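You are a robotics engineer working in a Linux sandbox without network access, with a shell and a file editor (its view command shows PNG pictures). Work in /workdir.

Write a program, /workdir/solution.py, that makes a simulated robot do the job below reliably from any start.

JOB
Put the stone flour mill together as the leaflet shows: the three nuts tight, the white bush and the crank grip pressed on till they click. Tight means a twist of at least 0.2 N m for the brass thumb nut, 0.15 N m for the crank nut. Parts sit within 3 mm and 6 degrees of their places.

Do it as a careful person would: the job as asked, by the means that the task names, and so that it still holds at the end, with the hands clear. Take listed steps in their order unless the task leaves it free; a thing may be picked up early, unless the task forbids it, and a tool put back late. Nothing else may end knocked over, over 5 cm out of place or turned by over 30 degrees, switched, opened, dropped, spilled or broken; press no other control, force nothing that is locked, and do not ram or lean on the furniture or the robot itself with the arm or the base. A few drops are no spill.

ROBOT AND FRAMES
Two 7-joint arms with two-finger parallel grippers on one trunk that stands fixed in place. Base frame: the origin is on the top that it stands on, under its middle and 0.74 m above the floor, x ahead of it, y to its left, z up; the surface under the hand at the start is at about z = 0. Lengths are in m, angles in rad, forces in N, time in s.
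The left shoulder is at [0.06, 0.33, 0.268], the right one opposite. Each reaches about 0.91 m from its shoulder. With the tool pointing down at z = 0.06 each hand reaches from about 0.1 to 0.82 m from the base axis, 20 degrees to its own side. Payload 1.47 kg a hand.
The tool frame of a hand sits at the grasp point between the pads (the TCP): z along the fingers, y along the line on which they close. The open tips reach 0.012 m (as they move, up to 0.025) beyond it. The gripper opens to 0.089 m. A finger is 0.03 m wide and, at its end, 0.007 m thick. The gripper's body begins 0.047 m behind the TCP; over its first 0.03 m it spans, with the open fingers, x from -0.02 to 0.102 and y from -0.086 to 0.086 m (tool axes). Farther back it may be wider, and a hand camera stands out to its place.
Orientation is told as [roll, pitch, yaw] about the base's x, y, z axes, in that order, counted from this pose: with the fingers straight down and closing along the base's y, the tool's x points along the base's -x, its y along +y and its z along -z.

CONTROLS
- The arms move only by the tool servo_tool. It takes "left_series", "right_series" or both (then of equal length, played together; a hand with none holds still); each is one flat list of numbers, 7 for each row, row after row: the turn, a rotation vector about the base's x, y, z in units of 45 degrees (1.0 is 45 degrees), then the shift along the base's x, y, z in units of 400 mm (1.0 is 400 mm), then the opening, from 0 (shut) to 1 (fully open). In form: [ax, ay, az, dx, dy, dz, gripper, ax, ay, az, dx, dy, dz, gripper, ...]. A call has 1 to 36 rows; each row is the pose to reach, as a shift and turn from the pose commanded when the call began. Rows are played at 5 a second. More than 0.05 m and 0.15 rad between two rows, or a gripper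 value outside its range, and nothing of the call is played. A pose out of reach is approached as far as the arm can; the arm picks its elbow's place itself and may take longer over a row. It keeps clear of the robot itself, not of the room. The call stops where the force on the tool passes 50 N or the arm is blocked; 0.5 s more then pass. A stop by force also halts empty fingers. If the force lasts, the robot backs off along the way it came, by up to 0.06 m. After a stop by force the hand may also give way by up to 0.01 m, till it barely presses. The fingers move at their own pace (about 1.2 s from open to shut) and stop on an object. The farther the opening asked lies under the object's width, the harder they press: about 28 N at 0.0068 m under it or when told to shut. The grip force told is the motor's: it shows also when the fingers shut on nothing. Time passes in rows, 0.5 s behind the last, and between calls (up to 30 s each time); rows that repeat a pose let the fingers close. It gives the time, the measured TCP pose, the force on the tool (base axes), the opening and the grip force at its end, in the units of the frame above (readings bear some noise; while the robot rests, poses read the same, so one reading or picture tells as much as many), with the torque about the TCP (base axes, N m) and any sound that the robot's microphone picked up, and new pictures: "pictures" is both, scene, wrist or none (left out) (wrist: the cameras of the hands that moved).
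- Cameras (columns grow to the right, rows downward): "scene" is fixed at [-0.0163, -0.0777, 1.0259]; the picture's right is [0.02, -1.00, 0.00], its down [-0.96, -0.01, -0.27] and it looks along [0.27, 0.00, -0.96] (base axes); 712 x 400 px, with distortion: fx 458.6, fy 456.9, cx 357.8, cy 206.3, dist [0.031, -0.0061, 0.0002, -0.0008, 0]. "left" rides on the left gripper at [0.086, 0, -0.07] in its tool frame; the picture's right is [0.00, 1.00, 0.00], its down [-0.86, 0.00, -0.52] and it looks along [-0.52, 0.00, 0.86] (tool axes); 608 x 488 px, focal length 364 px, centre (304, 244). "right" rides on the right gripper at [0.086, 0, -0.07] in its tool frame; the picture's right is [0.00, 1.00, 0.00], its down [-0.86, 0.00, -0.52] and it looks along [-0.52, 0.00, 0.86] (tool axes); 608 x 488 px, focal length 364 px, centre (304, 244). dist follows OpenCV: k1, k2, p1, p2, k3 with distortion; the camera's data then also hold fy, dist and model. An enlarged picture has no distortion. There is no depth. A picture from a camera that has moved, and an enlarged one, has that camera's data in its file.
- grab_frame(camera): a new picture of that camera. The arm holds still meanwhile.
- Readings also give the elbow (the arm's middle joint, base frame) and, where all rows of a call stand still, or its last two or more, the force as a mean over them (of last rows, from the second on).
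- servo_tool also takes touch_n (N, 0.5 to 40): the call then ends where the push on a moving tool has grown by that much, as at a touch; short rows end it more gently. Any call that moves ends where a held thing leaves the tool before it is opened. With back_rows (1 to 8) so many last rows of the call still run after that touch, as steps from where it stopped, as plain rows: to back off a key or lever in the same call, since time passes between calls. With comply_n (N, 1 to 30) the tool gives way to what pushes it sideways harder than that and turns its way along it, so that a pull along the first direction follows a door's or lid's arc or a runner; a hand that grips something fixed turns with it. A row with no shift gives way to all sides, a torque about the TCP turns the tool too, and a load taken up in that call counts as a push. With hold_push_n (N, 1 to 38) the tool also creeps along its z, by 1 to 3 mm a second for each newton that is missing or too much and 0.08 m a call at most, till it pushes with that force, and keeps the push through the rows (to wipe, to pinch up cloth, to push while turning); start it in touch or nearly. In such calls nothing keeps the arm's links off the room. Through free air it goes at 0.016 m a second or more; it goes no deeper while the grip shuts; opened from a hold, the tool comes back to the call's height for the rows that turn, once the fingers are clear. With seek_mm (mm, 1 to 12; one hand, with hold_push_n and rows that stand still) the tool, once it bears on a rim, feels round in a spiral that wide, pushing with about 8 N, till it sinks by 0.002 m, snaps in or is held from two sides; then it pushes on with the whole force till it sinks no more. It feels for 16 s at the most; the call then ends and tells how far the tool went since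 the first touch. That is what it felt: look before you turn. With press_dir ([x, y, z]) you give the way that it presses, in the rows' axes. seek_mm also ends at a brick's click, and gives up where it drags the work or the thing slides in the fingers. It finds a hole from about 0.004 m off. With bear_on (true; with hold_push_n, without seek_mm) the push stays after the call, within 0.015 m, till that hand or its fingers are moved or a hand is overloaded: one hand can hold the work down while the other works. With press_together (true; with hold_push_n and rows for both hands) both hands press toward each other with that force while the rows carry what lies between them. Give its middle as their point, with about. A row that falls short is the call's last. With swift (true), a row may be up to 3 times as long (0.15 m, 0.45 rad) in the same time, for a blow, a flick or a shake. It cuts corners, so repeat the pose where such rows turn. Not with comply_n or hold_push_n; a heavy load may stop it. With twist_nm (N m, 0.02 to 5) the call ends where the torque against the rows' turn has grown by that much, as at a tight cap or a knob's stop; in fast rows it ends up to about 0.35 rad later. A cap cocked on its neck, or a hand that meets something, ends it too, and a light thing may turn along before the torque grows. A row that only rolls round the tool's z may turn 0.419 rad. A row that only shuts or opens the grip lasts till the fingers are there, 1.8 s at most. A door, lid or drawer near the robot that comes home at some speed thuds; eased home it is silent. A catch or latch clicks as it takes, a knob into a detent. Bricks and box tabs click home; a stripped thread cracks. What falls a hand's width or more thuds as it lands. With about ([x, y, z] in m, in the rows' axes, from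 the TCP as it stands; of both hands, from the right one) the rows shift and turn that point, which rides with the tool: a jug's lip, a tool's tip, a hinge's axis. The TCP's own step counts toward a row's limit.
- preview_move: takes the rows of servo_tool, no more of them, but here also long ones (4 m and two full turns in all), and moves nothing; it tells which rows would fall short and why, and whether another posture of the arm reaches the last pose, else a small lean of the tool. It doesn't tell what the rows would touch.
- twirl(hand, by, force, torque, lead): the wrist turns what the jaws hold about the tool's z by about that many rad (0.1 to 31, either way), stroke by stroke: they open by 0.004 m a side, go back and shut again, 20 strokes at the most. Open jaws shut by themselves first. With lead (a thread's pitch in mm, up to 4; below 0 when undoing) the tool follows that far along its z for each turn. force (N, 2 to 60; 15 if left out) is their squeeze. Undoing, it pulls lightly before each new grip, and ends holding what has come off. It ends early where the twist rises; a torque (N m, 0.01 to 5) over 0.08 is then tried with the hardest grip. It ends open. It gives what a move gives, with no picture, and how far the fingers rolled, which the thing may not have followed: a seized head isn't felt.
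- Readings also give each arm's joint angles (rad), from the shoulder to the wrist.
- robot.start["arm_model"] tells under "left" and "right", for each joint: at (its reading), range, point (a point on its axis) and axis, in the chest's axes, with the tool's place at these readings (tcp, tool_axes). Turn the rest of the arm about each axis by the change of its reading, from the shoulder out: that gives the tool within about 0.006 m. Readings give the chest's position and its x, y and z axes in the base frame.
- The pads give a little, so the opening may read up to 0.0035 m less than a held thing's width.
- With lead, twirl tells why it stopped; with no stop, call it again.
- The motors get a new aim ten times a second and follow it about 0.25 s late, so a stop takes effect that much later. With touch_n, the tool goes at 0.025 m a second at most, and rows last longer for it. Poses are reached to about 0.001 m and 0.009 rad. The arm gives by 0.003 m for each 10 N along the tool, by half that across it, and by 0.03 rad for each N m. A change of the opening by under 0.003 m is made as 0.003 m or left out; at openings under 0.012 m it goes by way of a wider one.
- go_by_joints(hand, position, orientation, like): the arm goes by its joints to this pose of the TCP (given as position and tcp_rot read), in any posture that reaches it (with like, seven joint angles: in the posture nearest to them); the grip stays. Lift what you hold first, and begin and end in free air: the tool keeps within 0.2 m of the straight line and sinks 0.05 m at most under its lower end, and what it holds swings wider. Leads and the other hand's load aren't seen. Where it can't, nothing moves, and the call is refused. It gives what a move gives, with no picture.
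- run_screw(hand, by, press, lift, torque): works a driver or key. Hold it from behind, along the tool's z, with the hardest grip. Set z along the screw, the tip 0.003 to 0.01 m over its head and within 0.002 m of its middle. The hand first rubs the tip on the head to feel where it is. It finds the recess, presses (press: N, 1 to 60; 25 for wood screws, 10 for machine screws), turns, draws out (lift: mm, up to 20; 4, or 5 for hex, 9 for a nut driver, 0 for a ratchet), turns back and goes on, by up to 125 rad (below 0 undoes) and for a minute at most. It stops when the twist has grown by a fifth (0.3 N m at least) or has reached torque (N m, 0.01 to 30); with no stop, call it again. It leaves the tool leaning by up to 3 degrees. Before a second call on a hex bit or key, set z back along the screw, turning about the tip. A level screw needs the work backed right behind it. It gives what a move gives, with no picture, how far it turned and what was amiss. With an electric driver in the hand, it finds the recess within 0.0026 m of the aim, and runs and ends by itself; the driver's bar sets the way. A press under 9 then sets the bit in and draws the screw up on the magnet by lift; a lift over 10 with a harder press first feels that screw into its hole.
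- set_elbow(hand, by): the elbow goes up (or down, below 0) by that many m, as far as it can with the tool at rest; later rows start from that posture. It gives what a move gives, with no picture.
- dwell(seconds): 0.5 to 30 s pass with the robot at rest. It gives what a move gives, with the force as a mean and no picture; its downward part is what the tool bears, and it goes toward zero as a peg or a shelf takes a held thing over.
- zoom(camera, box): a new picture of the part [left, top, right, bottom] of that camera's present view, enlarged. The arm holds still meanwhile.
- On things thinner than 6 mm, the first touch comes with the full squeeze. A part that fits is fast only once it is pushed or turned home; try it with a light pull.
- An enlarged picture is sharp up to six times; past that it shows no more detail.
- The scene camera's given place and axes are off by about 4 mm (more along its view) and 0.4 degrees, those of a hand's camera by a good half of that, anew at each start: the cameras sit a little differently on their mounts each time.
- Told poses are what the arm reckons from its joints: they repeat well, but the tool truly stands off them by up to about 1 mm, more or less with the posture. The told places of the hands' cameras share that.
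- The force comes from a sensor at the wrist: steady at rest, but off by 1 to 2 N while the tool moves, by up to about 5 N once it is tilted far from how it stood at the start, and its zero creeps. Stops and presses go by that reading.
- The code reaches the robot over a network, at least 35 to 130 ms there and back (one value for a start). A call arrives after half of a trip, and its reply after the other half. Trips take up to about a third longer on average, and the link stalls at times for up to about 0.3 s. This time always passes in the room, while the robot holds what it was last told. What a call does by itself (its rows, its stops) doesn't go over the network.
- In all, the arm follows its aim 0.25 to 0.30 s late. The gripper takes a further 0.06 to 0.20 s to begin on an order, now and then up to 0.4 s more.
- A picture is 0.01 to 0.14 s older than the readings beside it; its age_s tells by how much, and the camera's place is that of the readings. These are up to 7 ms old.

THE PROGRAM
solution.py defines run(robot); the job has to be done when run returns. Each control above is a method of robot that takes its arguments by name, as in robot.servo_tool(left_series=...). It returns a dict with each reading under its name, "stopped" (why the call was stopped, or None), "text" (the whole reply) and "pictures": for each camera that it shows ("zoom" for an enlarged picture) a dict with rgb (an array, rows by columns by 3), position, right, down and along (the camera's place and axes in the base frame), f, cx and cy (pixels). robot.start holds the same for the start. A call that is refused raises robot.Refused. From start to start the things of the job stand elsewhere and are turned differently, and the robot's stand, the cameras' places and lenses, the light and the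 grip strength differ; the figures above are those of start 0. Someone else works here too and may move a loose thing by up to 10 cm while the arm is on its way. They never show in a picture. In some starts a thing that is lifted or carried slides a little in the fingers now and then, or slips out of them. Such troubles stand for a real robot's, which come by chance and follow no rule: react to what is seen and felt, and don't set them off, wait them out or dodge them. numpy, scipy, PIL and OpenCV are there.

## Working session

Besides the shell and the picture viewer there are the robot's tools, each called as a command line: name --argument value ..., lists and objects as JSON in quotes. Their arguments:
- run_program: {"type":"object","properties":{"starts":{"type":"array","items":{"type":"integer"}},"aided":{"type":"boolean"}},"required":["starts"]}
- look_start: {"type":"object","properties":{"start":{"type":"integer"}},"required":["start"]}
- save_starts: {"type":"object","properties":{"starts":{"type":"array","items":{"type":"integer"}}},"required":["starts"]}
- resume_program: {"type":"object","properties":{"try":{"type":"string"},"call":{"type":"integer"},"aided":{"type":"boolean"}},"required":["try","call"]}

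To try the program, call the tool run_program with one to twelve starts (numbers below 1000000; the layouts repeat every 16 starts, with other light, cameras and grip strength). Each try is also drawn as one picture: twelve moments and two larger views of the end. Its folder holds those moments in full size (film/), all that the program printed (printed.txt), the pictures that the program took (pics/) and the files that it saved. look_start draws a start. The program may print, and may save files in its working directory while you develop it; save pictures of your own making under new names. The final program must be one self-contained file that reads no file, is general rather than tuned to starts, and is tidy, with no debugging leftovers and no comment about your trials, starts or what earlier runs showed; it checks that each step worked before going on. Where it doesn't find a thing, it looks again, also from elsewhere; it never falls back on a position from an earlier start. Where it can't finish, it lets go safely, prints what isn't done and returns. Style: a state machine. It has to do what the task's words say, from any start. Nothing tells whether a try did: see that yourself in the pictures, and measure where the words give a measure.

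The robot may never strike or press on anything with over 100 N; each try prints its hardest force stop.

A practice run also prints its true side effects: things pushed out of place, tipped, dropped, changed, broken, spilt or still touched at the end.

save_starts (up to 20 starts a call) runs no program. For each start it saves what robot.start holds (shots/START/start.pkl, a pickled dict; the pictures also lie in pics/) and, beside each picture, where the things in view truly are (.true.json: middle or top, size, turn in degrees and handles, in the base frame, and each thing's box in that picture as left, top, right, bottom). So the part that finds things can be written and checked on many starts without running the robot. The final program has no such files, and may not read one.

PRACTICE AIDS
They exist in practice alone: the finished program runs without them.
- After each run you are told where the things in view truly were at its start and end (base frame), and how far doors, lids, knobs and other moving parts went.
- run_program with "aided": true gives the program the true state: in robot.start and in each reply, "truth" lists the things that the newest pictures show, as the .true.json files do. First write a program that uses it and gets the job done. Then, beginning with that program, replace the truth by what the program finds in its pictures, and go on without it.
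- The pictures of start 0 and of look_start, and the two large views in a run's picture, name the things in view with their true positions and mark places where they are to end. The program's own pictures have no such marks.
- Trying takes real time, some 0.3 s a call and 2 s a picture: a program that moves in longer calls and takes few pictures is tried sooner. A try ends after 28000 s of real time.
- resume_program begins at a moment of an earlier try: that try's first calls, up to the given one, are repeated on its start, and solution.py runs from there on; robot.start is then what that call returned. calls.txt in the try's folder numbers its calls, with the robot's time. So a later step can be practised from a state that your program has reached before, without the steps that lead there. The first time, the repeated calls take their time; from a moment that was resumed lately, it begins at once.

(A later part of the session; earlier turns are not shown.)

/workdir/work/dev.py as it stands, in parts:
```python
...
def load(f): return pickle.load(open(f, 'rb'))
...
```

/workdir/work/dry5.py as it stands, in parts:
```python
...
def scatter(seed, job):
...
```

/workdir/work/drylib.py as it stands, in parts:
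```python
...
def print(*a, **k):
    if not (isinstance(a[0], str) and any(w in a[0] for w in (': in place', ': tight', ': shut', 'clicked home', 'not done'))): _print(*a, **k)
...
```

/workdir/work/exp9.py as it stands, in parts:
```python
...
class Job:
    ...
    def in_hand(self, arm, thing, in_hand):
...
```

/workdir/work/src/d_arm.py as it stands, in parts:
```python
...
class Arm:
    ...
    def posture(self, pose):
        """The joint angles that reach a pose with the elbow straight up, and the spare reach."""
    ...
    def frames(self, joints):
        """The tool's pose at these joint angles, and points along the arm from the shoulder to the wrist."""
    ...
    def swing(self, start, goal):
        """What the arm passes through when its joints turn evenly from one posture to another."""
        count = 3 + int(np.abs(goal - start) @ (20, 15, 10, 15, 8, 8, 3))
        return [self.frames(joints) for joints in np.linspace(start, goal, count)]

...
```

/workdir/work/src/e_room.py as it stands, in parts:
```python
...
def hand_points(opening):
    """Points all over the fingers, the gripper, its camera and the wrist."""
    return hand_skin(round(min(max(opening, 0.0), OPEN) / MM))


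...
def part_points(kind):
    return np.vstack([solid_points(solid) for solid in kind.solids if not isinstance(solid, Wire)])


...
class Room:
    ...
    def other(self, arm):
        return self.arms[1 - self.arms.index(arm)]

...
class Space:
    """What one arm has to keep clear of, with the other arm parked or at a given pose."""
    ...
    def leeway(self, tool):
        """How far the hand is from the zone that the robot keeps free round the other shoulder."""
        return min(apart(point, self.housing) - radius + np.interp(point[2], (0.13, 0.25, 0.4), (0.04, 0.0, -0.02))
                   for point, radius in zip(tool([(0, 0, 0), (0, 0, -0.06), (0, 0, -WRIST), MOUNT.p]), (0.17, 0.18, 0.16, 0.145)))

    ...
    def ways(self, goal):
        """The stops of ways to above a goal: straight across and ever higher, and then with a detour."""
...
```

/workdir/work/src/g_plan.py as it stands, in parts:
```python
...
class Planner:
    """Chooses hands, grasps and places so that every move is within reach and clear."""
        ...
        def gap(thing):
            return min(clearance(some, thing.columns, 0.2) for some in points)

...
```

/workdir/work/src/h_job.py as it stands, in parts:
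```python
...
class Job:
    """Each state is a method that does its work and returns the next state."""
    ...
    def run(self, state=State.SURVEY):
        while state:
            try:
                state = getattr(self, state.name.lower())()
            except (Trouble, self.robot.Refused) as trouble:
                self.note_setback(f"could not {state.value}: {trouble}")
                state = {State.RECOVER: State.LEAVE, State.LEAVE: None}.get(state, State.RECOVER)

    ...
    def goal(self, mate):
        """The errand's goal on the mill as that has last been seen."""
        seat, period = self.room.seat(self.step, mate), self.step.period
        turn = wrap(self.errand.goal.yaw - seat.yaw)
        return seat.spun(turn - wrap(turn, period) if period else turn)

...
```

```bash
cd /workdir/work; cat src/c_parts.py
```

```text
# ---------------------------------------------------------------- the kit (sizes in mm)

SIXTH = TURN / 6
THREAD = 1 * MM
THROW = (72, 0)
ALL_ROUND = tuple(range(0, 360, 15))


class Hold:
    """Where the jaws can take an upright part: its width there, the place of their tips, their headings,
    and how much wider they open for it. In a loose hold they may close to any width."""

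    def __init__(self, width, tips, at=(0, 0), headings=ALL_ROUND, slack=16, loose=False):
        self.width, self.spot, self.headings = width * MM, np.array([*at, tips]) * MM, np.radians(headings)
        self.opening, self.loose = self.width + slack * MM, loose


class Kind:
    """A sort of part: its shape upright on its foot, its colour against the table's (lightness, red and blue on a
    log scale, and how much they vary), its holds (the first is the one for fitting it), the turn after which
    it looks the same (none if it is round), the other angles at which it can lie on the table and, if it is
    oblong, the way it has then tipped, and lines on it that only help to tell which way it lies."""

    def __init__(self, name, solids, colour, holds, period=0.0, leans=(), tipped=(), marks=()):
        self.name, self.solids, self.holds, self.period, self.marks = name, solids, holds, period, marks
        self.body = max(solids, key=lambda solid: np.prod(solid.high - solid.low))
        self.leans, self.oblong = np.radians([0, *leans]), bool(tipped)
        self.attitudes = [turned(lean * about_z(way)[:, 1])
                          for lean, way in itertools.zip_longest(self.leans, np.radians([0, *tipped]), fillvalue=0)]
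        self.colour, self.gloss = np.array(colour[:3]), colour[3]
        self.low = np.min([solid.low for solid in solids], axis=0)
        self.high = np.max([solid.high for solid in solids], axis=0)
        self.middle, self.height = (self.low + self.high) / 2, self.high[2]
        self.corners = np.array(list(itertools.product(*zip(self.low, self.high))))

    def unlike(self, colour):
        """How far a colour is from the part's own. Gloss changes the strength of a hue, but hardly its sort."""
        lighter, redder, bluer = colour - self.colour
        strength, sort = math.hypot(*self.colour[1:]), math.atan2(self.colour[2], self.colour[1])
        shades = (0.025 + 0.1 * self.gloss * strength, 0.022 + 0.015 * strength, 0.2 * self.gloss)
        return np.linalg.norm(about_z(-sort) @ (redder, bluer, lighter) / shades)


def ring(outer, height, bevel, inner, lead_in):
    return Lathe([(inner, 0), (outer, 0), (outer, height - bevel), (outer - bevel, height),
                  (inner + lead_in, height), (inner, height - lead_in)])


def knob(radius, height):
    return Lathe([(3.3, 1), (4.3, 0), (6.5, 0), (7.1, 0.6), (7.1, 4.8), (radius - 0.5, 4.8), (radius, 5.3),
                  (radius, height - 0.9), (radius - 0.9, height), (0, height), (0, 13), (3.3, 13)])


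def base_solids():
    return [Prism([rectangle(-72, 72, -45, 45, 8)], 0, 46), Prism([rectangle(-71, 71, -44, 44, 7)], 46, 47),
            tube(0, 26.1, 47, 51, 1.2), tube(0, 3.9, 51, 81.5, 1.2),
            *(tube(0, 2.95, 47, 119.3, 1.0, (x, 0)) for x in (-54, 54)),
            Wire([(-29.8, -45.02, 7.7), (29.8, -45.02, 7.7), (29.8, -45.02, 39), (-29.8, -45.02, 39)])]


def drawer_solids():
    """The origin lies where the front plate meets the box."""
    return [Prism([rectangle(-28.6, 28.6, 0, 77.6), rectangle(-25.1, 25.1, 0.01, 73.8)], 0, 27.3, floor=3.2),
            Prism([rectangle(-33.6, 33.6, -5.8, 0)], 0, 32.6), Prism([rectangle(-5.9, 5.9, -27.5, -5.8, 2)], 6, 25.3)]


def runner_solids():
    return [Lathe([(4.2, 0), (23.7, 0), (23.7, 19), (22.7, 20), (10.5, 20), (10.5, 10), (4.2, 10)]),
            Prism([arc(10.45), hexagon(12.3)], 10, 20),
            *(Wire(level(arc(2.9, at=at), 20)) for at in arc(14.4, 0, 300, count=6))]


def bridge_solids():
    half = np.vstack([[(38, -10.9), (65.2, -12.5), (65.2, 12.5), (38, 10.9)], arc(29.8, 21.5, 158.5, count=24)])
    return [Prism([np.vstack([half, -half]), arc(16.5), arc(3.8, at=(54, 0)), arc(3.8, at=(-54, 0))], 0, 7.5)]


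def crank_solids():
    outline = np.vstack([arc(11.9, 34.3, 325.7, count=40), arc(9, -132, 132, THROW, 34)])
    return [Prism([outline, hexagon(10.5)], 0, 7.7), tube(0, 3, 7.7, 25.3, 0.9, THROW)]


def shaft_solids():
    return [Prism([hexagon(11.5)], 1, 10), tube(0, 7, 10, 93.1), Prism([hexagon(10)], 93.1, 99.2),
            Prism([hexagon(8.4)], 100.5, 100.7), tube(0, 3, 100.7, 114.7, 1.0)]


def hopper_solids():
    return [Lathe([(12.5, 0), (15.5, 0), (15.5, 5), (18, 5), (29.6, 36), (29.6, 56), (27.6, 56), (26.6, 55),
                   (26.6, 36), (12.5, 5)])]


def lid_solids():
    return [Lathe([(9.4, 0), (26, 0), (26, 6), (29.7, 6), (29.7, 13.1), (28.9, 13.9), (10.3, 13.9), (9.4, 13)])]


def plug(bore, stem, step, flange, height):
    return Lathe([(bore, 0), (stem, 0), (stem, step), (flange, step), (flange, height - 0.85),
                  (flange - 0.85, height), (bore, height)])


def grip_solids():
    return [Lathe([(3.2, 0), (8.9, 0), (10.85, 1.9), (10.85, 19.2), (12.3, 28), (10.8, 35), (6.1, 37.5), (0, 37.5),
                   (0, 20), (3.2, 20)])]


ACROSS, LENGTHWISE, SLANTING = (0, 180), (90, 270), (-35, 35, 145, 215)
GREEN, WOOD, BLACK, STEEL = (-0.4, -0.1, 0.01, 1), (-0.05, 0.19, -0.2, 1.3), (-0.7, 0, 0.01, 1.3), (-0.1, 0, 0, 1.6)
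BASE = Kind("base", base_solids(), GREEN, [Hold(7.8, 65)], TURN)
CORK = Kind("cork pad", [ring(23.7, 8, 0.5, 4.25, 1)], (-0.24, 0.31, -0.32, 1), [Hold(47.2, 1.5)], leans=(90,))
DRAWER = Kind("drawer", drawer_solids(), WOOD,
              [*(Hold(57.8, 6, (0, y), LENGTHWISE) for y in (22, 45)), Hold(3.9, 10, (0, 75.7), ACROSS),
               *(Hold(3.7, 10, (x, 36), LENGTHWISE) for x in (-26.9, 26.9))], TURN,
              leans=(90, 90, 176), tipped=(3.7, 176.3, 90))
DRAWER_KNOB = Hold(12, 7, (0, -24), LENGTHWISE)
SPRING = Kind("spring", [Lathe([(4.9, 0), (6.6, 1.3), (6.6, 14.8), (4.9, 14.8)])], STEEL, [Hold(14, 3)], leans=(90,),
              marks=[Wire(level(arc(6.62), z)) for z in np.arange(2.4, 14, 2.35)])
BED = Kind("bed stone", [ring(23.7, 16, 0.9, 7.9, 1)], (-0.35, 0.01, 0, 1), [Hold(48, 3)], leans=(90,))
RUNNER = Kind("runner stone", runner_solids(), (0.12, 0.11, -0.14, 1), [Hold(48, 4)], SIXTH, leans=(90, 180))
PILLAR = Kind("pillar", [ring(8.75, 53, 0.5, 3.5, 0.7)], BLACK, [Hold(18, 30)], leans=(90,))
CASING = Kind("casing", [ring(29.7, 53, 0.7, 26.7, 0.7)], (-0.35, 0, 0, 1.3), [Hold(59.6, 30)], leans=(90,))
BRIDGE = Kind("bridge", bridge_solids(), GREEN, [Hold(59, 1.3, headings=ACROSS), Hold(59, 1.3, headings=SLANTING)],
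              TURN / 2)
NUT = Kind("brass nut", [knob(12.35, 17)], (-0.1, 0.38, -0.55, 3), [Hold(25.4, 6)], leans=(43, 90, 180))
HOPPER = Kind("hopper", hopper_solids(), (-1.0, 0.52, -0.44, 2), [Hold(59.8, 37)], leans=(69.5, 180))
SHAFT = Kind("shaft", shaft_solids(), STEEL, [Hold(14, 80)], SIXTH, leans=(90,))
LID = Kind("lid", lid_solids(), WOOD, [Hold(59, 7)], leans=(180,))
BUSH = Kind("bush", [plug(7.3, 9, 7.5, 13.25, 15.9)], (0.32, 0.02, -0.01, 1), [Hold(26.8, 9)], leans=(60.5, 90, 180))
CRANK = Kind("crank", crank_solids(), GREEN,
             [Hold(13.8, 1.3, (29, 0), ACROSS), Hold(24, 1.3, headings=SLANTING), Hold(6, 11, THROW)], TURN,
             leans=(90, 90, 109, 109, 167), tipped=(87.7, -87.7, 87.7, -87.7, 180))
PIN = Kind("crank's pin", CRANK.solids[-1:], STEEL, [])
TIP = Kind("shaft's tip", SHAFT.solids[-1:], STEEL, [])
HEAD = Kind("shaft's head", [*SHAFT.solids[2:], Wire(level(arc(7), 93.1))], STEEL, [], SIXTH)
WASHER = Kind("washer", [ring(10.7, 4.8, 0.4, 3.45, 0.6)], (0.2, 0.01, 0.01, 2), [Hold(21.6, 0.9)], leans=(90,))
CRANK_NUT = Kind("crank nut", [knob(13.3, 17.2)], BLACK, [Hold(27.2, 6)], leans=(38.5, 90, 180))
GRIP = Kind("crank grip", grip_solids(), WOOD, [Hold(24.6, 20)], leans=(87.2, 152, 180))
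HOLDER = Kind("shaft in its holder", [Prism([rectangle(-24, 24, -24, 24, 2), rectangle(-8, 8, -8, 8)], 0, 31.5),
                                      tube(0, 7, 31.5, 98), tube(0, 3, 98, 119.7)], WOOD, [], TURN / 4)
BLOCK = Kind("shaft's holder", HOLDER.solids[:1], WOOD, [], TURN / 4)


class State(enum.Enum):
    SURVEY = "look over the table and find the parts"
    CHOOSE = "work out what is to be done next"
    LOCATE = "look at a part from close by"
    SEARCH = "give up the place where a part was thought to be"
    GRASP = "pick it up"
    SET_DOWN = "put it on a free spot of the table"
    SHOVE = "push it out to where it can be picked up, or the mill away from it"
    DRAG = "drag the base toward a place where it can be worked on"
    ALIGN = "bring it over the mill and measure both"
    INSERT = "lower it to its seat"
    SLIDE = "start the drawer into its opening"
    CHECK = "let go and see that it sits"
    SHUT = "shut the drawer"
    TIGHTEN = "turn a nut tight"
    PRESS = "press the bush home"
    SQUEEZE = "squeeze the grip home"
    FINISH = "set the crank as the leaflet shows it"
    RECOVER = "get clear after trouble"
    LEAVE = "take the hands away and report"


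class Step:
    """One part's fitting. Its seat lies in the frame of the part it ends on (the height in that of the base);
    it meets the part it slips over, or a peg on that, at the entry height, is set with so much push (N),
    and may stand proud of its seat until it is made fast. A delicate one is never rubbed into its place."""

    def __init__(self, kind, at, entry, onto=BASE, over=None, peg=None, push=12.0, delicate=False,
                 fasten=None, proud=0.0, twist=0.0):
        self.kind, self.at, self.entry, self.proud = kind, np.array(at) * MM, entry * MM, proud * MM
        self.onto, self.over, self.peg = onto, over or onto, peg
        self.push, self.delicate, self.fasten, self.twist = push, delicate, fasten, twist
        self.period = SIXTH if kind is CRANK else kind.period


LEAFLET = [
    Step(CORK, (0, 0, 51), 81.5, push=4.5),
    Step(DRAWER, (0, -45, 9.2), 9.2, push=9, fasten=State.SHUT, proud=44),
    Step(SPRING, (0, 0, 59), 81.5, push=8.5),
    Step(BED, (0, 0, 59), 78),
    Step(RUNNER, (0, 0, 75.5), 81.5),
    Step(PILLAR, (54, 0, 47), 119),
    Step(PILLAR, (-54, 0, 47), 119),
    Step(CASING, (0, 0, 47), 95.5),
    Step(BRIDGE, (0, 0, 100), 119),
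    Step(NUT, (54, 0, 107.5), 119, fasten=State.TIGHTEN, proud=6.5, twist=0.2),
    Step(NUT, (-54, 0, 107.5), 119, fasten=State.TIGHTEN, proud=6.5, twist=0.2),
    Step(HOPPER, (0, 0, 102.3), 107.5, BRIDGE),
    Step(SHAFT, (0, 0, 83.4), 95.5, RUNNER),
    Step(LID, (0, 0, 152.3), 158.3, HOPPER),
    Step(BUSH, (0, 0, 158.3), 176.5, LID, SHAFT, fasten=State.PRESS, proud=1.2),
    Step(CRANK, (0, 0, 175.8), 183, SHAFT, push=5, delicate=True),
    Step(WASHER, (0, 0, 183.7), 198, SHAFT, peg=TIP, push=7, delicate=True),
    Step(CRANK_NUT, (0, 0, 188.4), 198, SHAFT, peg=TIP, push=9, fasten=State.TIGHTEN, proud=6, twist=0.15),
    Step(GRIP, (*THROW, 183.5), 201.1, CRANK, peg=PIN, push=2.5, delicate=True, fasten=State.SQUEEZE, proud=2),
]


def step_of(kind):
    return next(step for step in LEAFLET if step.kind is kind)
```

```bash
cd /workdir/work; grep -n -E "lid:|not found" ../runs/043_start161/log.txt | head -12 | cut -c1-200; python3 - <<'EOF'
import glob, json, numpy as np
from PIL import Image
P = np.array([0.532, -0.088, 0.024]); out = []
for f in sorted(glob.glob('/workdir/runs/043_start161/pics/9[2-5]*_*.json')):
    d = json.load(open(f))
    if 'position' not in d: print(d.keys()); break
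    v = P - d['position']; z = v @ d['along']; f_ = d.get('f') or d.get('fx')
    u, w = d['cx'] + f_ * (v @ d['right']) / z, d['cy'] + f_ * (v @ d['down']) / z
    if z > 0 and 50 < u < 560 and 50 < w < 440:
        im = Image.open(f[:-4] + 'png').convert('RGB').crop((int(u - 60), int(w - 60), int(u + 60), int(w + 60))).resize((360, 360), Image.LANCZOS); out.append(im)
print(len(out)); out = out[:4]
m = Image.new('RGB', (360 * len(out), 360))
for i, im in enumerate(out): m.paste(im, (360 * i, 0))
m.save('m.png')
EOF
```

```text
704:lid: could not bring it over the mill and measure both: the right hand did not get there
707:lid: the lid is not where it was
709:lid: not found: lid
718:lid: not found: lid
727:lid: not found: lid
736:lid: not found: lid
3
```

View /workdir/work/m.png

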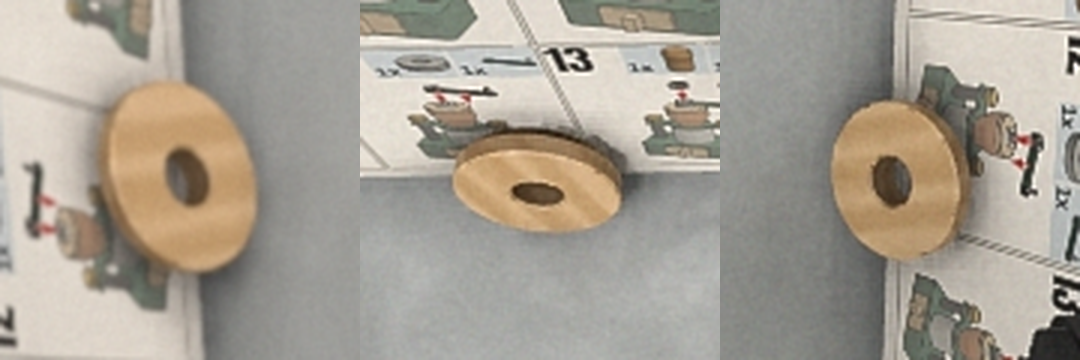

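```bash
cd /workdir/work; sleep 200; cat d5b.txt | cut -c1-170
```

```text
48 OK  base [0.26 0.06] -82 -> [0.26 0.06] trips 26 setbacks 0 cpu 19
49 OK  base [0.26 0.02] 134 -> [0.26 0.02] trips 25 setbacks 3 cpu 17
50 FAIL crank base [0.23 0.19] -127 -> [0.38 0.19] trips 25 setbacks 101 cpu 28
   NO ROUTE left [0.376 0.19  0.23 ] -> [0.07  0.121 0.08 ] load None comfort -1.00 locate
crank: could not look at a part from close by: the left hand did not get there
   crank: crank left from [0.08 0.12] to (array([0.11, 0.15]), -30) ease 1.16 w 6 lean 0.20 cpu 1
crank: the crank is not where it was
   RESURVEY
51 OK  base [0.21 0.2 ] 78 -> [0.26 0.2 ] trips 25 setbacks 3 cpu 17
52 OK  base [0.36 0.03] -162 -> [0.36 0.03] trips 25 setbacks 3 cpu 18
53 OK  base [0.18 0.12] 38 -> [0.18 0.12] trips 24 setbacks 3 cpu 22
54 OK  base [ 0.57 -0.07] 31 -> [ 0.57 -0.07] trips 23 setbacks 3 cpu 17
55 OK  base [ 0.38 -0.25] -89 -> [ 0.38 -0.25] trips 22 setbacks 3 cpu 22
56 OK  base [0.37 0.2 ] -44 -> [0.37 0.2 ] trips 22 setbacks 3 cpu 14
57 OK  base [0.31 0.2 ] 142 -> [0.31 0.2 ] trips 23 setbacks 3 cpu 14
58 OK  base [ 0.34 -0.07] -56 -> [ 0.34 -0.07] trips 22 setbacks 0 cpu 14
59 OK  base [ 0.16 -0.06] 67 -> [ 0.16 -0.06] trips 25 setbacks 3 cpu 27
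60 OK  base [ 0.31 -0.03] -49 -> [ 0.31 -0.03] trips 23 setbacks 3 cpu 14
61 OK  base [0.31 0.07] 156 -> [0.28 0.11] trips 27 setbacks 3 cpu 22
62 OK  base [ 0.28 -0.11] -110 -> [ 0.28 -0.11] trips 23 setbacks 3 cpu 17
63 FAIL brass nut base [0.25 0.07] 149 -> [0.25 0.07] trips 11 setbacks 101 cpu 17
   brass nut: brass nut left from [0.16 0.24] to (array([0.14, 0.15]), 150) ease 0.90 w 25 lean 0.60 cpu 1
   NO ROUTE left [0.161 0.243 0.067] -> [0.131 0.151 0.062] load brass nut comfort -1.00 set_down
brass nut: could not put it on a free spot of the table: the left hand did not get there
brass nut: the brass nut is not where it was
   RESURVEY
```

```bash
cd /workdir/work; cat src/f_find.py
```

```text
# ---------------------------------------------------------------- finding things on the table

CLUTTER_TOP = 0.27
SURE, LIKELY, FAINT = 1.0, 0.7, 0.45


def tones(view):
    """A picture's lightness and hue on a log scale, and where it is even."""
    tone = cv2.GaussianBlur(np.log(view.rgb.astype(np.float32) + 20), (0, 0), 0.9)
    light = tone.mean(axis=2)
    slope = np.hypot(*(cv2.Sobel(light, -1, *d, scale=1 / 8) for d in ((1, 0), (0, 1))))
    return light, tone - light[..., None], slope < 0.012 + 2.2 * np.percentile(slope[::4, ::4], 30)


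def patches(mask):
    """The connected patches of a mask, as labels and the size of each."""
    _, labels, stats, _ = cv2.connectedComponentsWithStats(mask.astype(np.uint8), connectivity=4)
    return labels, stats[:, cv2.CC_STAT_AREA] * (np.arange(len(stats)) > 0)


def table_grey(views):
    """The table's lightness and hue as one camera shows them: those of the largest even, grey patch."""
    greys = []
    for light, hue, even in map(tones, views):
        labels, sizes = patches(even & (light > 4.2) & (np.abs(hue).max(axis=2) < 0.16))
        patch = labels == sizes.argmax()
        greys.append([np.median(light[patch]), *np.median(hue[patch], axis=0)])
    return np.median(greys, axis=0)


class Shot:
    """A wide view of the table: where it shows bare table, and all colours as they differ from the table's.
    The robot's own links, given as points, are never taken for table."""

    def __init__(self, view, grey, links=()):
        light, hue, even = tones(view)
        light, hue = light - grey[0], hue - grey[1:].astype(np.float32)
        plain = (even & (np.linalg.norm(hue, axis=2) < 0.025) & (light > -0.7) & (light < 0.35)).astype(np.uint8)
        for point in links:
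            if view.grain(point) > 0.05 / view.f:
                cv2.circle(plain, np.round(view.project(point)).astype(int).tolist(), int(0.07 / view.grain(point)), 0, -1)
        grain = view.pose.p[2] / view.f
        gap = cv2.getStructuringElement(cv2.MORPH_ELLIPSE, (1 + 2 * round(5 * MM / grain),) * 2)
        labels, sizes = patches(cv2.morphologyEx(plain, cv2.MORPH_OPEN, gap))
        self.view, self.bare = view, (sizes * grain ** 2 > 0.004)[labels].astype(np.uint8)
        light -= np.median(light[self.bare > 0]) if self.bare.any() else 0.0
        self.colours = np.dstack([light, hue[..., 0], hue[..., 2]]).astype(np.float16)

    def colour_of(self, thing):
        pixels = self.view.project(thing.corners)
        low, high = np.maximum(pixels.min(0), 0), np.minimum(pixels.max(0), self.view.size - 1)
        grid = np.stack(np.meshgrid(*np.linspace(low, high, 22).T), -1).reshape(-1, 2)
        on_it = hidden(self.view.on_level(grid, -MM), self.view.pose.p, [(thing.kind.solids, thing.pose)])
        columns, rows = np.round(grid[on_it] if on_it.any() else grid).astype(int).T
        return np.median(self.colours[rows, columns].astype(float), axis=0)

    def sight_of(self, thing):
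        """The share of a part that is in the picture and clear of the fingers."""
        points, view = np.vstack([thing.corners, (thing.corners + thing.middle) / 2]), self.view
        return np.mean(view.shows(view.project(points), 0) & ~hidden(points, view.pose.p, view.bodies))

    def confirm(self, agreed):
        """Keeps only the bare patches that other pictures bear out in good part."""
        labels, sizes = patches(self.bare)
        self.bare &= (np.bincount(labels.ravel(), agreed.ravel()) > 0.25 * sizes)[labels]

    def forget(self, thing):
        """Counts a part, with the shadow round it, as bare table, unless something else hides it."""
        near, round_it = np.zeros((2, *self.bare.shape), np.uint8)
        for outline in outlines(thing.kind, thing.pose, self.view.project):
            for mask, width in ((near, 0.018), (round_it, 0.05)):
                cv2.fillPoly(mask, [outline], 1)
                cv2.polylines(mask, [outline], True, 1, max(1, int(width / max(self.view.grain(thing.pose.p), 1e-4))))
        if 3 * np.sum(self.bare[round_it > near]) > np.sum(round_it > near):
            self.bare |= near


def seen_through(thing, shots):
    """Whether several shots show bare table where a part's middle should be."""
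    pixels = [(shot, shot.view.project(thing.middle)) for shot in shots]
    return sum(bool(shot.view.shows(pixel) and shot.bare[int(pixel[1]), int(pixel[0])]) for shot, pixel in pixels) > 1


def outlines(kind, pose, project):
    """Polygons that together cover a part in a picture or on a map."""
    for solid in kind.solids:
        if not isinstance(solid, Wire):
            pixels = np.round(project(pose(solid_points(solid)))).astype(np.int32)
            is_plate = isinstance(solid, Prism) and solid.high[2] < 0.01 and abs(pose.R[2, 2]) > 0.9
            yield from np.split(pixels, 2) if is_plate else [cv2.convexHull(pixels)]


class Chart:
    """A grid over the table; rows run along y and columns along x."""

    def __init__(self, cell):
        self.cell, self.low = cell, np.array([-0.04, -0.84])
        self.size = [round(0.88 / cell), round(1.68 / cell)]

    def place(self, columns, rows):
        return self.low[0] + self.cell * columns, self.low[1] + self.cell * rows

    def warp(self, view, z):
        """The mapping from a picture to the grid, laid at this height."""
        pixels = (view.size * np.array([(0.3, 0.3), (0.7, 0.3), (0.7, 0.7), (0.3, 0.7)])).astype(np.float32)
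        cells = (view.on_level(pixels, z)[:, :2] - self.low) / self.cell
        return cv2.getPerspectiveTransform(pixels, cells.astype(np.float32))

    def empty(self, shots, z):
        """How many pictures see through each cell, at this height, to bare table."""
        return sum(cv2.warpPerspective(shot.bare, self.warp(shot.view, z), self.size, flags=cv2.INTER_NEAREST)
                   for shot in shots)


def guises(kind, fallen):
    """How a part may be met on the table: as it is laid out or, if it may have fallen, any way up."""
    ways = kind.attitudes if fallen else {GRIP: kind.attitudes[1:2], SHAFT: []}.get(kind, kind.attitudes[:1])
    return [Thing(kind, resting(kind, R)) for R in ways] + [Thing(HOLDER, Pose())] * (kind is SHAFT)


def candidates(guise, known, shots, chart):
    """The places where an island in the bare table, less the known things, has about the outline of a part;
    the likeliest first."""
    kind = guise.kind
    filled = np.float32(chart.empty(shots, 0.7 * guise.pose(solid_points(kind.body))[:, 2].max()) == 0)
    for thing in known:
        for outline in outlines(thing.kind, thing.pose, lambda points: (points[:, :2] - chart.low) / chart.cell):
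            cv2.fillPoly(filled, [outline], 0.0)
            cv2.polylines(filled, [outline], True, 0.0, 3)
    half = int((extent(kind.solids)[1] + 0.016) / chart.cell)
    poses = [guise.pose.spun(yaw, 0 * UP) for yaw in np.arange(0, guise.period - 0.01, TURN / 24)]
    poses = poses if guise.period > SIXTH else [guise.pose]
    score, which = np.zeros_like(filled), np.zeros(filled.shape, np.uint8)
    for number, pose in enumerate(poses):
        shape = np.zeros((2 * half + 1,) * 2, np.uint8)
        for outline in outlines(kind, pose, lambda points: points[:, :2] / chart.cell + half):
            cv2.fillPoly(shape, [outline], 1)
        outside = cv2.distanceTransform(1 - shape, cv2.DIST_L2, 3) * chart.cell
        core, rim = outside <= 2.5 * MM, (outside > 6 * MM) & (outside < 14 * MM)
        match = cv2.filter2D(filled, -1, (core / core.sum() - rim / rim.sum()).astype(np.float32))
        which[match > score], score = number, np.maximum(score, match)
    while score.max() > 0.3:
        _, peak, _, (column, row) = cv2.minMaxLoc(score)
        cv2.circle(score, (column, row), int(0.016 / chart.cell), 0.0, -1)
        yield peak, Thing(kind, poses[which[row, column]].shifted((*chart.place(column, row), 0)))


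def likeness(thing, shots, riders=()):
    """Sets a candidate's place right, and tells how well the nearest pictures bear out its edges and, unless other
    parts stand on it, its colour."""
    kind = thing.kind
    shots = sorted((shot for shot in shots if shot.sight_of(thing) > 0.4),
                   key=lambda shot: np.linalg.norm(thing.middle - shot.view.pose.p) - shot.sight_of(thing))[:4]

    def off_colour():
        misses = [0.0 if riders else kind.unlike(shot.colour_of(thing)) for shot in shots]
        return np.percentile(misses, 25) if shots else math.inf

    if off_colour() > 4:
        return 0.0
    turns = np.radians(range(-12, 13, 3) if thing.period > SIXTH else (0,))
    spread = (5 * MM, 5 * MM, 0, 0, 0, 0.1 * (len(turns) > 1))
    freedom = Freedom((9 * MM, 9 * MM, 0), spread, [(0, 0, turn) for turn in turns])
    views = [shot.view.cut(thing.corners, 0.02) for shot in shots]
    poses = [search_pose(kind.solids, thing.pose, view, freedom, riders, view.grain(thing.pose.p)) for view in views]
    middles = np.array([pose(kind.middle) for pose in poses])
    scatter = np.linalg.norm(middles - np.median(middles, axis=0), axis=1)
    fit = fit_model(kind.solids, poses[scatter.argmin()], views, Freedom((0, 0, 0), spread), riders)
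    thing.pose = fit.pose
    return fit.share - 0.15 * max(off_colour() - 1, 0) - 0.02 * np.median(scatter) / MM - 0.15 / len(views)


def overlap(a, b):
    """Whether two things would have to share their ground."""
    hulls = [cv2.convexHull(np.float32(thing.pose(part_points(thing.kind))[:, :2] / MM)) for thing in (a, b)]
    return cv2.intersectConvexConvex(*hulls)[0] > 0.2 * min(map(cv2.contourArea, hulls))


def proposals(kind, known, fallen, shots):
    """Candidates for a part, each with a score, leaving out what stands where known things do."""
    for guise in guises(kind, fallen):
        fresh = ((outline, thing) for outline, thing in candidates(guise, known, shots, Chart(2 * MM))
                 if not any(overlap(thing, other) for other in known))
        for outline, thing in itertools.islice(fresh, int(8 + 0.2 / extent(kind.solids)[1])):
            thing.stray = fallen and thing.kind not in (BASE, HOLDER)
            score = likeness(thing, shots) + 0.5 * outline - 0.03 * fallen * thing.pose.lean
            yield score - 0.5 * (fallen and thing.kind is HOLDER and seen_through(thing, shots)), thing


def perches(kind, room, views):
    """Lowers a round part on the mill in every place and with its axis every way, and gives the poses that the
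    pictures' edges bear out best, each with a score."""
    centre, span = room.base.pose.p, np.arange(-150, 151) * MM
    cells = centre + level(np.array(list(itertools.product(span, span))), 0)
    beside, above = gaps(cells, [piece for thing in room.mill for piece in thing.columns])
    relief = np.where(beside < 0, -above, 0).max(axis=1).reshape(len(span), -1)
    spots = 3 * np.argwhere(relief[::3, ::3] > 0)
    fans = [[cv2.blur(cv2.dilate(layer, None), (3, 3)) for layer in Edges(view.rgb, 1.0).fan(8)] for view in views]
    fans = [np.array(fan) - 0.7 * np.mean(fan, axis=0) for fan in fans]
    for lean in np.arange(0, max(kind.leans) + 0.15, TURN / 32):
        for bearing in np.linspace(0, TURN, 1 + int(32 * math.sin(lean)), endpoint=False):
            pose = Pose(centre + 0.08 * UP, about_z(bearing) @ turned((0, lean, 0))) @ Pose(-kind.middle)
            points, scores = (part_points(kind) - kind.middle) @ pose.R.T, 0.0
            under = relief[tuple(np.moveaxis(spots[:, None] + np.round(points[:, :2] / MM).astype(int), -1, 0))]
            shifts = np.column_stack([span[spots], (under - points[:, 2]).max(axis=1) - 0.08])
            for view, fan in zip(views, fans):
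                rim, _, normals = contour(kind.solids, pose, view, extent(kind.solids)[1] / 5)
                at = np.clip(np.round(view.project(rim + shifts[:, None])), 0, view.size - 1).astype(int)
                scores += fan[layer_of(normals), at[..., 1], at[..., 0]].sum(axis=1) / (len(rim) + 10)
            yield from ((scores[i], pose.shifted(shifts[i])) for i in np.argsort(-scores)[:3])


def proposals_on_mill(kind, room, shots):
    """Candidates, each with a score, for a round part that has fallen on the mill and stayed there."""
    shots = sorted(shots, key=lambda shot: apart(shot.view.pose.p, room.base.pose.p) - shot.sight_of(room.base))[:4]
    views, bodies = [shot.view for shot in shots], [(thing.kind.solids, thing.pose) for thing in room.mill]
    freedom, tried = Freedom((0, 0, 0), (3 * MM, 3 * MM, 3 * MM, 0.1, 0.1, 0.1)), []
    for _, pose in sorted(perches(kind, room, views), key=lambda perch: -perch[0]):
        if len(tried) < 40 and sum(apart(pose(kind.middle), other) < 0.015 for other in tried) < 8:
            tried.append(pose(kind.middle))
            near = [view.cut(pose(kind.corners), 0.015) for view in views]
            fit = fit_model(kind.solids, fit_model(kind.solids, pose, near, freedom, bodies).pose, near, freedom, bodies)
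            thing = Thing(kind, fit.pose)
            off_colour = np.percentile([kind.unlike(shot.colour_of(thing)) for shot in shots], 25)
            yield 1.5 * fit.share - 0.25 * max(off_colour, 1), thing


def find_parts(room, shots, least, fallen):
    """Shares the likely places out among the missing parts; the mill's top is searched last. The kit's parts lie
    together, so what lies far from the rest counts for less; so do a place where a close look did not find the
    part, and one that something else has always taken up."""
    wanted, known, found = room.missing, room.things, []
    for kind in dict.fromkeys(wanted):
        scored = list(proposals(kind, known + room.holders * (kind is not SHAFT), fallen, shots))
        if least == FAINT and room.mill and kind.period <= SIXTH:
            scored += proposals_on_mill(kind, room, shots)
        found += [(score, kind, thing) for score, thing in scored if score > least]
    if not found:
        return []
    found.sort(key=lambda entry: -entry[0])
    centre = np.median([thing.middle for thing in known or [entry[2] for entry in found[:12]]], axis=0)
    places, worth, choices = [], np.zeros((len(wanted), len(found))), {}
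    for score, kind, thing in found:
        score -= max(apart(thing.middle, centre) - 0.45, 0) + least
        score -= 0.15 * sum(other.kind is kind and apart(other.middle, thing.middle) < 0.012 for other in room.doubts)
        score -= 0.3 * (clearance(thing.middle[None], room.foreign or TRUNK) < 0)
        place = next((i for i, other in enumerate(places) if overlap(thing, other)), len(places))
        places += [thing] * (place == len(places))
        for row in (row for row, other in enumerate(wanted) if other is kind and score > worth[row, place]):
            worth[row, place], choices[row, place] = score, thing
    return [choices[pair] for pair in zip(*linear_sum_assignment(worth, maximize=True)) if pair in choices]


def lettered_way(base, shots):
    """The base's pose or its half turn, whichever has the bright lettering over the drawer's opening."""
    strip = level(np.mgrid[-40:41:2, -41:-28:2].reshape(2, -1).T, 47) * MM

    def brightness(pose):
        return sum(np.mean(sampled(shot.view.rgb, shot.view.project(pose(strip))))
                   for shot in shots if shot.sight_of(base) > 0.9)

    return max((base.pose, base.pose.spun(math.pi)), key=brightness)


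def find_mill(room, shots):
    """Finds the mill after it has been moved. Once it bears parts, it is taken to have turned by little."""
    base, before, places = room.base, room.base.pose, []
    for _, guess in itertools.islice(candidates(Thing(BASE, Pose()), room.loose, shots, Chart(2 * MM)), 4):
        guess.pose = guess.pose.spun(wrap(before.yaw - guess.pose.yaw) - wrap(before.yaw - guess.pose.yaw, math.pi))
        for _ in range(2):
            room.move_mill(guess.pose)
            score = likeness(guess, shots, [(thing.kind.solids, thing.pose) for thing in room.mill if thing.step])
        places.append((score, guess.pose if len(room.mill) > 1 else lettered_way(guess, shots)))
    room.move_mill(max([(0.3, before), *places], key=lambda place: place[0])[1])


def camera_tilts(albums, things):
    """For each camera's album of shots, the small turn about the finger tips that makes them all agree on where
    the parts are. The parts are moved to those places."""
    tips, sightings = MOUNT.inverse((0, 0, tip_length(OPEN))), []
    freedom = Freedom((5 * MM, 5 * MM, 0), (5 * MM, 5 * MM, 0, 0, 0, 0))
    for (camera, album), (number, thing) in itertools.product(enumerate(albums), enumerate(things)):
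        for view in (shot.view for shot in album if shot.sight_of(thing) == 1):
            fit = fit_model(thing.kind.solids, thing.pose, [view.cut(thing.corners, 0.012)], freedom)
            if fit.share > 0.5:
                sightings.append((camera, number, view.pose, view.pose.inverse(fit.pose(thing.kind.middle))))

    def unpack(values):
        turns, shifts = values[:6].reshape(2, 3) * 0.002, level(values[6:].reshape(-1, 2), 0) * 0.01
        return [Pose(tips - turned(turn) @ tips, turned(turn)) for turn in turns], shifts

    def misses(values):
        tilts, shifts = unpack(values)
        middles = [thing.middle + shift for thing, shift in zip(things, shifts)]
        rays = [unit((pose @ tilts[camera]).inverse(middles[number])) - unit(seen)
                for camera, number, pose, seen in sightings]
        return np.concatenate([0.5 * values, np.ravel(rays) / 0.001])

    tilts, shifts = unpack(least_squares(misses, np.zeros(6 + 2 * len(things)), loss="soft_l1", ftol=1e-4).x)
    for thing, shift in zip(things, shifts):
        thing.pose = thing.pose.shifted(shift)
    return tilts


def map_room(room, shots):
    """Notes the bare table and, as columns of clutter, the wall along its far edge and everything else that the
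    pictures can't see through."""
    chart = Chart(8 * MM)
    agreed = np.uint8(chart.empty(shots, 0.0) > 1)
    for shot in shots:
        shot.confirm(cv2.warpPerspective(agreed, chart.warp(shot.view, 0.0), shot.view.size.tolist(),
                                         flags=cv2.INTER_NEAREST | cv2.WARP_INVERSE_MAP))
        for thing in room.things:
            shot.forget(thing)
    labels, sizes = patches(chart.empty(shots, 0.0) > 0)
    x, y = chart.place(*np.meshgrid(*map(np.arange, chart.size)))
    cells = np.stack([x, y, 0 * x], axis=-1)
    table = (labels == sizes.argmax()) & (x > 0.1)
    room.floor = cells[::2, ::2][table[::2, ::2]]
    known = [piece for thing in room.things + room.holders for piece in thing.columns] or TRUNK
    standing = np.array([gaps(row, known)[0].min(axis=1) > 0.012 for row in cells]) & (x > 0.06)
    heights = np.zeros_like(x)
    for foot in (np.zeros(2), *(arm.shoulder for arm in room.arms)):
        standing &= np.hypot(x - foot[0], y - foot[1]) > 0.11
    for z in np.arange(4 * MM, CLUTTER_TOP, 0.02):
        standing &= chart.empty(shots, z) == 0
        heights[standing] = z + 0.02
    far_edge = x[0, table.sum(axis=0) * chart.cell > 0.24].max(initial=0.6)
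    room.clutter = [column(far_edge + 0.105, 0, 1, half=(0.1, 1))]
    for i, strip in enumerate(heights.T):
        for top, run in itertools.groupby(enumerate(strip), key=lambda cell: cell[1]):
            rows = [row for row, _ in run]
            if top:
                half = np.array([1, len(rows)]) * chart.cell / 2
                room.clutter.append(column(*chart.place(i, np.mean(rows)), top, half=tuple(half)))
    room.foreign = room.foreign or room.clutter
```

```bash
cd /workdir/work; export OMP_NUM_THREADS=1 OPENBLAS_NUM_THREADS=1; cat > t94.py <<'EOF'
from dry5 import *
class Stop(Exception): pass
class D2(Dry):
    def travel(self, arm, goal):
        try: Job.travel(self, arm, goal)
        except Trouble:
            self.room.denied.pop()
            points = hand_points(max(arm.width, arm.opening))
            if arm.load: points = np.vstack([points, arm.in_hand(part_points(arm.load.kind))])
            sp = Space(self.room, arm, (arm.load,), self.room.other(arm).aim)
            print('NO ROUTE', arm.side, arm.aim.p, arm.joints.round(2), '->', goal.p, arm.posture(goal)[0].round(2), 'here %.3f' % sp.gap(*arm.frames(arm.joints), points))
            for stops in itertools.islice(sp.ways(goal), 0, 18, 3):
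                po = [arm.posture(s)[0] for s in stops]
                fr = arm.swing(po[0], po[1]); g = [sp.gap(t, l, points) for t, l in fr]; i = int(np.argmin(g))
                print('  ', stops[0].p.round(3), stops[1].p.round(3), 'min gap %.3f at %d/%d' % (g[i], i, len(g)), 'leeway %.3f' % sp.leeway(fr[i][0]), why(sp, fr[i][0], points, 0))
            raise Stop
for seed in map(int, sys.argv[1].split(',')):
    rb = Kin(seed % 16); job = D2(rb); job.trips = 0; job.room = scatter(seed, job); job.planner = Planner(job.room)
    try: job.run()
    except Stop: pass
EOF
python3 t94.py 50,63,15 | cut -c1-220; tail -n +27 d5b.txt | cut -c1-170
```

```text
   cork pad: base right from [0.23 0.19] to (array([0.28, 0.19]), -127) ease 1.17 w 8 lean 0.20 cpu 1
   cork pad: base right from [0.29 0.19] to (array([0.34, 0.19]), -127) ease 1.20 w 8 lean 0.00 cpu 1
   cork pad: bed stone left from [0.48 0.19] to (array([0.52, 0.2 ]), -60) ease 1.19 w 48 lean 0.00 cpu 1
   cork pad: base left from [0.34 0.19] to (array([0.37, 0.19]), -127) ease 1.24 w 8 lean 0.00 cpu 1
   cork pad: cork pad left from [0.24 0.37] to (array([0.34, 0.41]), 90) ease 1.22 w 47 lean 0.40 cpu 1
   pillar: pillar left from [0.11 0.18] to (array([0.2 , 0.15]), -60) ease 1.19 w 18 lean 0.40 cpu 1
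   brass nut: brass nut left from [ 0.16 -0.16] to SEAT ease 0.32 w 25 lean 0.00 cpu 0
   brass nut: brass nut right from [ 0.1  -0.19] to (array([ 0.17, -0.1 ]), 90) ease 1.17 w 25 lean 0.40 cpu 1
   crank: crank left from [0.08 0.12] to (array([0.15, 0.11]), 120) ease 1.02 w 14 lean 0.40 cpu 1
NO ROUTE left [0.376 0.19  0.23 ] [ 0.42 -0.43  0.    2.45 -0.    1.12 -0.  ] -> [0.07  0.121 0.08 ] [ 1.85 -0.57  0.    3.03 -0.48  0.9  -0.85] here 0.016
   [0.376 0.19  0.23 ] [0.07  0.121 0.08 ] min gap -0.026 at 43/50 leeway 0.249 hand(pt [  46.  -46. -300.] col [-0.03  0.  ] top 1.00)=-2.43 wristl=1.64
   [0.376 0.19  0.23 ] [0.07  0.121 0.12 ] min gap -0.023 at 44/51 leeway 0.247 hand(pt [  46.  -46. -300.] col [-0.03  0.  ] top 1.00)=-2.20 wristl=1.57
   [0.376 0.19  0.23 ] [0.07  0.121 0.18 ] min gap -0.022 at 44/52 leeway 0.241 hand(pt [  46.  -46. -300.] col [-0.03  0.  ] top 1.00)=-2.07 wristl=1.57
   [0.376 0.19  0.24 ] [0.07  0.121 0.24 ] min gap -0.023 at 45/53 leeway 0.241 hand(pt [  46.  -46. -300.] col [-0.03  0.  ] top 1.00)=-2.14 wristl=1.57
   [0.376 0.19  0.3  ] [0.07  0.121 0.3  ] min gap -0.023 at 44/52 leeway 0.240 hand(pt [  46.  -46. -300.] col [-0.03  0.  ] top 1.00)=-2.15 wristl=1.59
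   [0.376 0.19  0.36 ] [0.07  0.121 0.36 ] min gap -0.023 at 44/52 leeway 0.234 hand(pt [  46.  -46. -300.] col [-0.03  0.  ] top 1.00)=-2.18 wristl=1.59
   drawer: runner stone right from [0.33 0.21] to (array([0.12, 0.14]), -30) ease 0.57 w 48 lean 0.00 cpu 1
   casing: casing right from [ 0.49 -0.22] to SEAT ease 0.36 w 60 lean 0.00 cpu 0
   bridge: bridge left from [0.46 0.35] to SEAT ease 0.35 w 59 lean 0.00 cpu 0
   brass nut: brass nut left from [0.16 0.24] to (array([0.14, 0.15]), 150) ease 0.90 w 25 lean 0.60 cpu 1
NO ROUTE left [0.161 0.243 0.067] [ 0.39 -0.36  0.    2.94  0.22  1.14  0.21] -> [0.131 0.151 0.062] [ 1.73 -0.45  0.    3.06 -0.69  0.94 -0.62] here 0.033
   [0.161 0.243 0.067] [0.131 0.151 0.062] min gap -0.011 at 19/44 leeway 0.301 hand(pt [ 103.  -17. -100.] col [0.25 0.07] top 0.11)=-1.14 wristl=1.51
   [0.161 0.243 0.12 ] [0.131 0.151 0.12 ] min gap -0.007 at 42/46 leeway 0.273 hand(pt [  46.  -46. -300.] col [-0.03  0.  ] top 1.00)=-0.87 wristl=1.04
   [0.161 0.243 0.18 ] [0.131 0.151 0.18 ] min gap -0.007 at 42/47 leeway 0.262 hand(pt [  46.  -46. -300.] col [-0.03  0.  ] top 1.00)=-0.86 wristl=1.06
   [0.161 0.243 0.24 ] [0.131 0.151 0.24 ] min gap -0.008 at 43/48 leeway 0.260 hand(pt [  46.  -46. -300.] col [-0.03  0.  ] top 1.00)=-0.88 wristl=1.06
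   [0.161 0.243 0.3  ] [0.131 0.151 0.3  ] min gap -0.008 at 44/49 leeway 0.260 hand(pt [  46.  -46. -300.] col [-0.03  0.  ] top 1.00)=-0.90 wristl=1.06
   [0.161 0.243 0.36 ] [0.131 0.151 0.36 ] min gap -0.008 at 45/50 leeway 0.260 hand(pt [  46.  -46. -300.] col [-0.03  0.  ] top 1.00)=-0.92 wristl=1.06
   drawer: spring right from [0.2 0.1] to (array([0.31, 0.06]), 30) ease 0.76 w 14 lean 0.00 cpu 1
   runner stone: runner stone right from [0.27 0.34] to SEAT ease 0.34 w 48 lean 0.00 cpu 0
   bridge: bridge right from [ 0.43 -0.24] to SEAT ease 0.13 w 59 lean 0.00 cpu 0
NO ROUTE right [ 0.237 -0.074  0.267] [ 0.97 -0.57  0.    2.45  0.    1.27  0.  ] -> [ 0.1   -0.119  0.188] [ 2.51  0.03  0.    2.78 -0.85  1.8  -1.82] here 0.034
   [ 0.237 -0.074  0.267] [ 0.1   -0.119  0.188] min gap -0.044 at 36/64 leeway 0.201 hand(pt [ -46.  -15. -300.] col [-0.03  0.  ] top 1.00)=-3.89 links(pt [-0.01 -0.07  0.36] col [-0.03  0.  ] top 1.00)=-2.57
   [ 0.237 -0.074  0.267] [ 0.1   -0.119  0.188] min gap -0.044 at 36/64 leeway 0.201 hand(pt [ -46.  -15. -300.] col [-0.03  0.  ] top 1.00)=-3.89 links(pt [-0.01 -0.07  0.36] col [-0.03  0.  ] top 1.00)=-2.57
   [ 0.237 -0.074  0.267] [ 0.1   -0.119  0.188] min gap -0.044 at 36/64 leeway 0.201 hand(pt [ -46.  -15. -300.] col [-0.03  0.  ] top 1.00)=-3.89 links(pt [-0.01 -0.07  0.36] col [-0.03  0.  ] top 1.00)=-2.57
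   [ 0.237 -0.074  0.267] [ 0.1   -0.119  0.24 ] min gap -0.044 at 25/63 leeway 0.164 hand(pt [  46.  -46. -300.] col [-0.03  0.  ] top 1.00)=-3.93 links(pt [ 0.05 -0.08  0.43] col [-0.03  0.  ] top 1.00)=0.71
   [ 0.237 -0.074  0.3  ] [ 0.1   -0.119  0.3  ] min gap -0.042 at 41/63 leeway 0.241 hand(pt [ -46.   46. -244.] col [-0.03  0.  ] top 1.00)=-3.73 links(pt [-0.05 -0.11  0.42] col [-0.03  0.  ] top 1.00)=0.77
   [ 0.237 -0.074  0.36 ] [ 0.1   -0.119  0.36 ] min gap -0.043 at 41/64 leeway 0.234 hand(pt [ -46.   46. -244.] col [-0.03  0.  ] top 1.00)=-3.84 links(pt [-0.05 -0.12  0.48] col [-0.03  0.  ] top 1.00)=1.17
64 OK  base [0.11 0.2 ] 30 -> [0.17 0.14] trips 27 setbacks 3 cpu 20
65 OK  base [0.32 0.03] 113 -> [0.32 0.13] trips 24 setbacks 3 cpu 16
66 OK  base [ 0.35 -0.01] -75 -> [ 0.35 -0.01] trips 27 setbacks 3 cpu 20
67 OK  base [ 0.35 -0.09] -145 -> [ 0.35 -0.09] trips 21 setbacks 3 cpu 13
68 OK  base [ 0.4  -0.04] 50 -> [ 0.36 -0.04] trips 24 setbacks 3 cpu 20
```

```bash
cd /workdir/work; pkill -f dry5.py; tail -n +32 d5b.txt | cut -c1-170; python3 build.py devlog.py || python3 build.py devlog; grep -c inject ../solution.py; cat build.py
```

```text
69 OK  base [0.24 0.21] 172 -> [0.26 0.16] trips 24 setbacks 3 cpu 20
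2953 lines
0
#!/usr/bin/env python3
"""build.py [extra files...] -> /workdir/solution.py"""
import sys, glob, os
here = os.path.dirname(os.path.abspath(__file__))
text = ''.join(open(f).read() for f in sorted(glob.glob(here + '/src/*.py')))
for f in sys.argv[1:]:
    text += '\n\n' + open(os.path.join(here, f)).read()
open('/workdir/solution.py', 'w').write(text)
print(len(text.splitlines()), 'lines')
```

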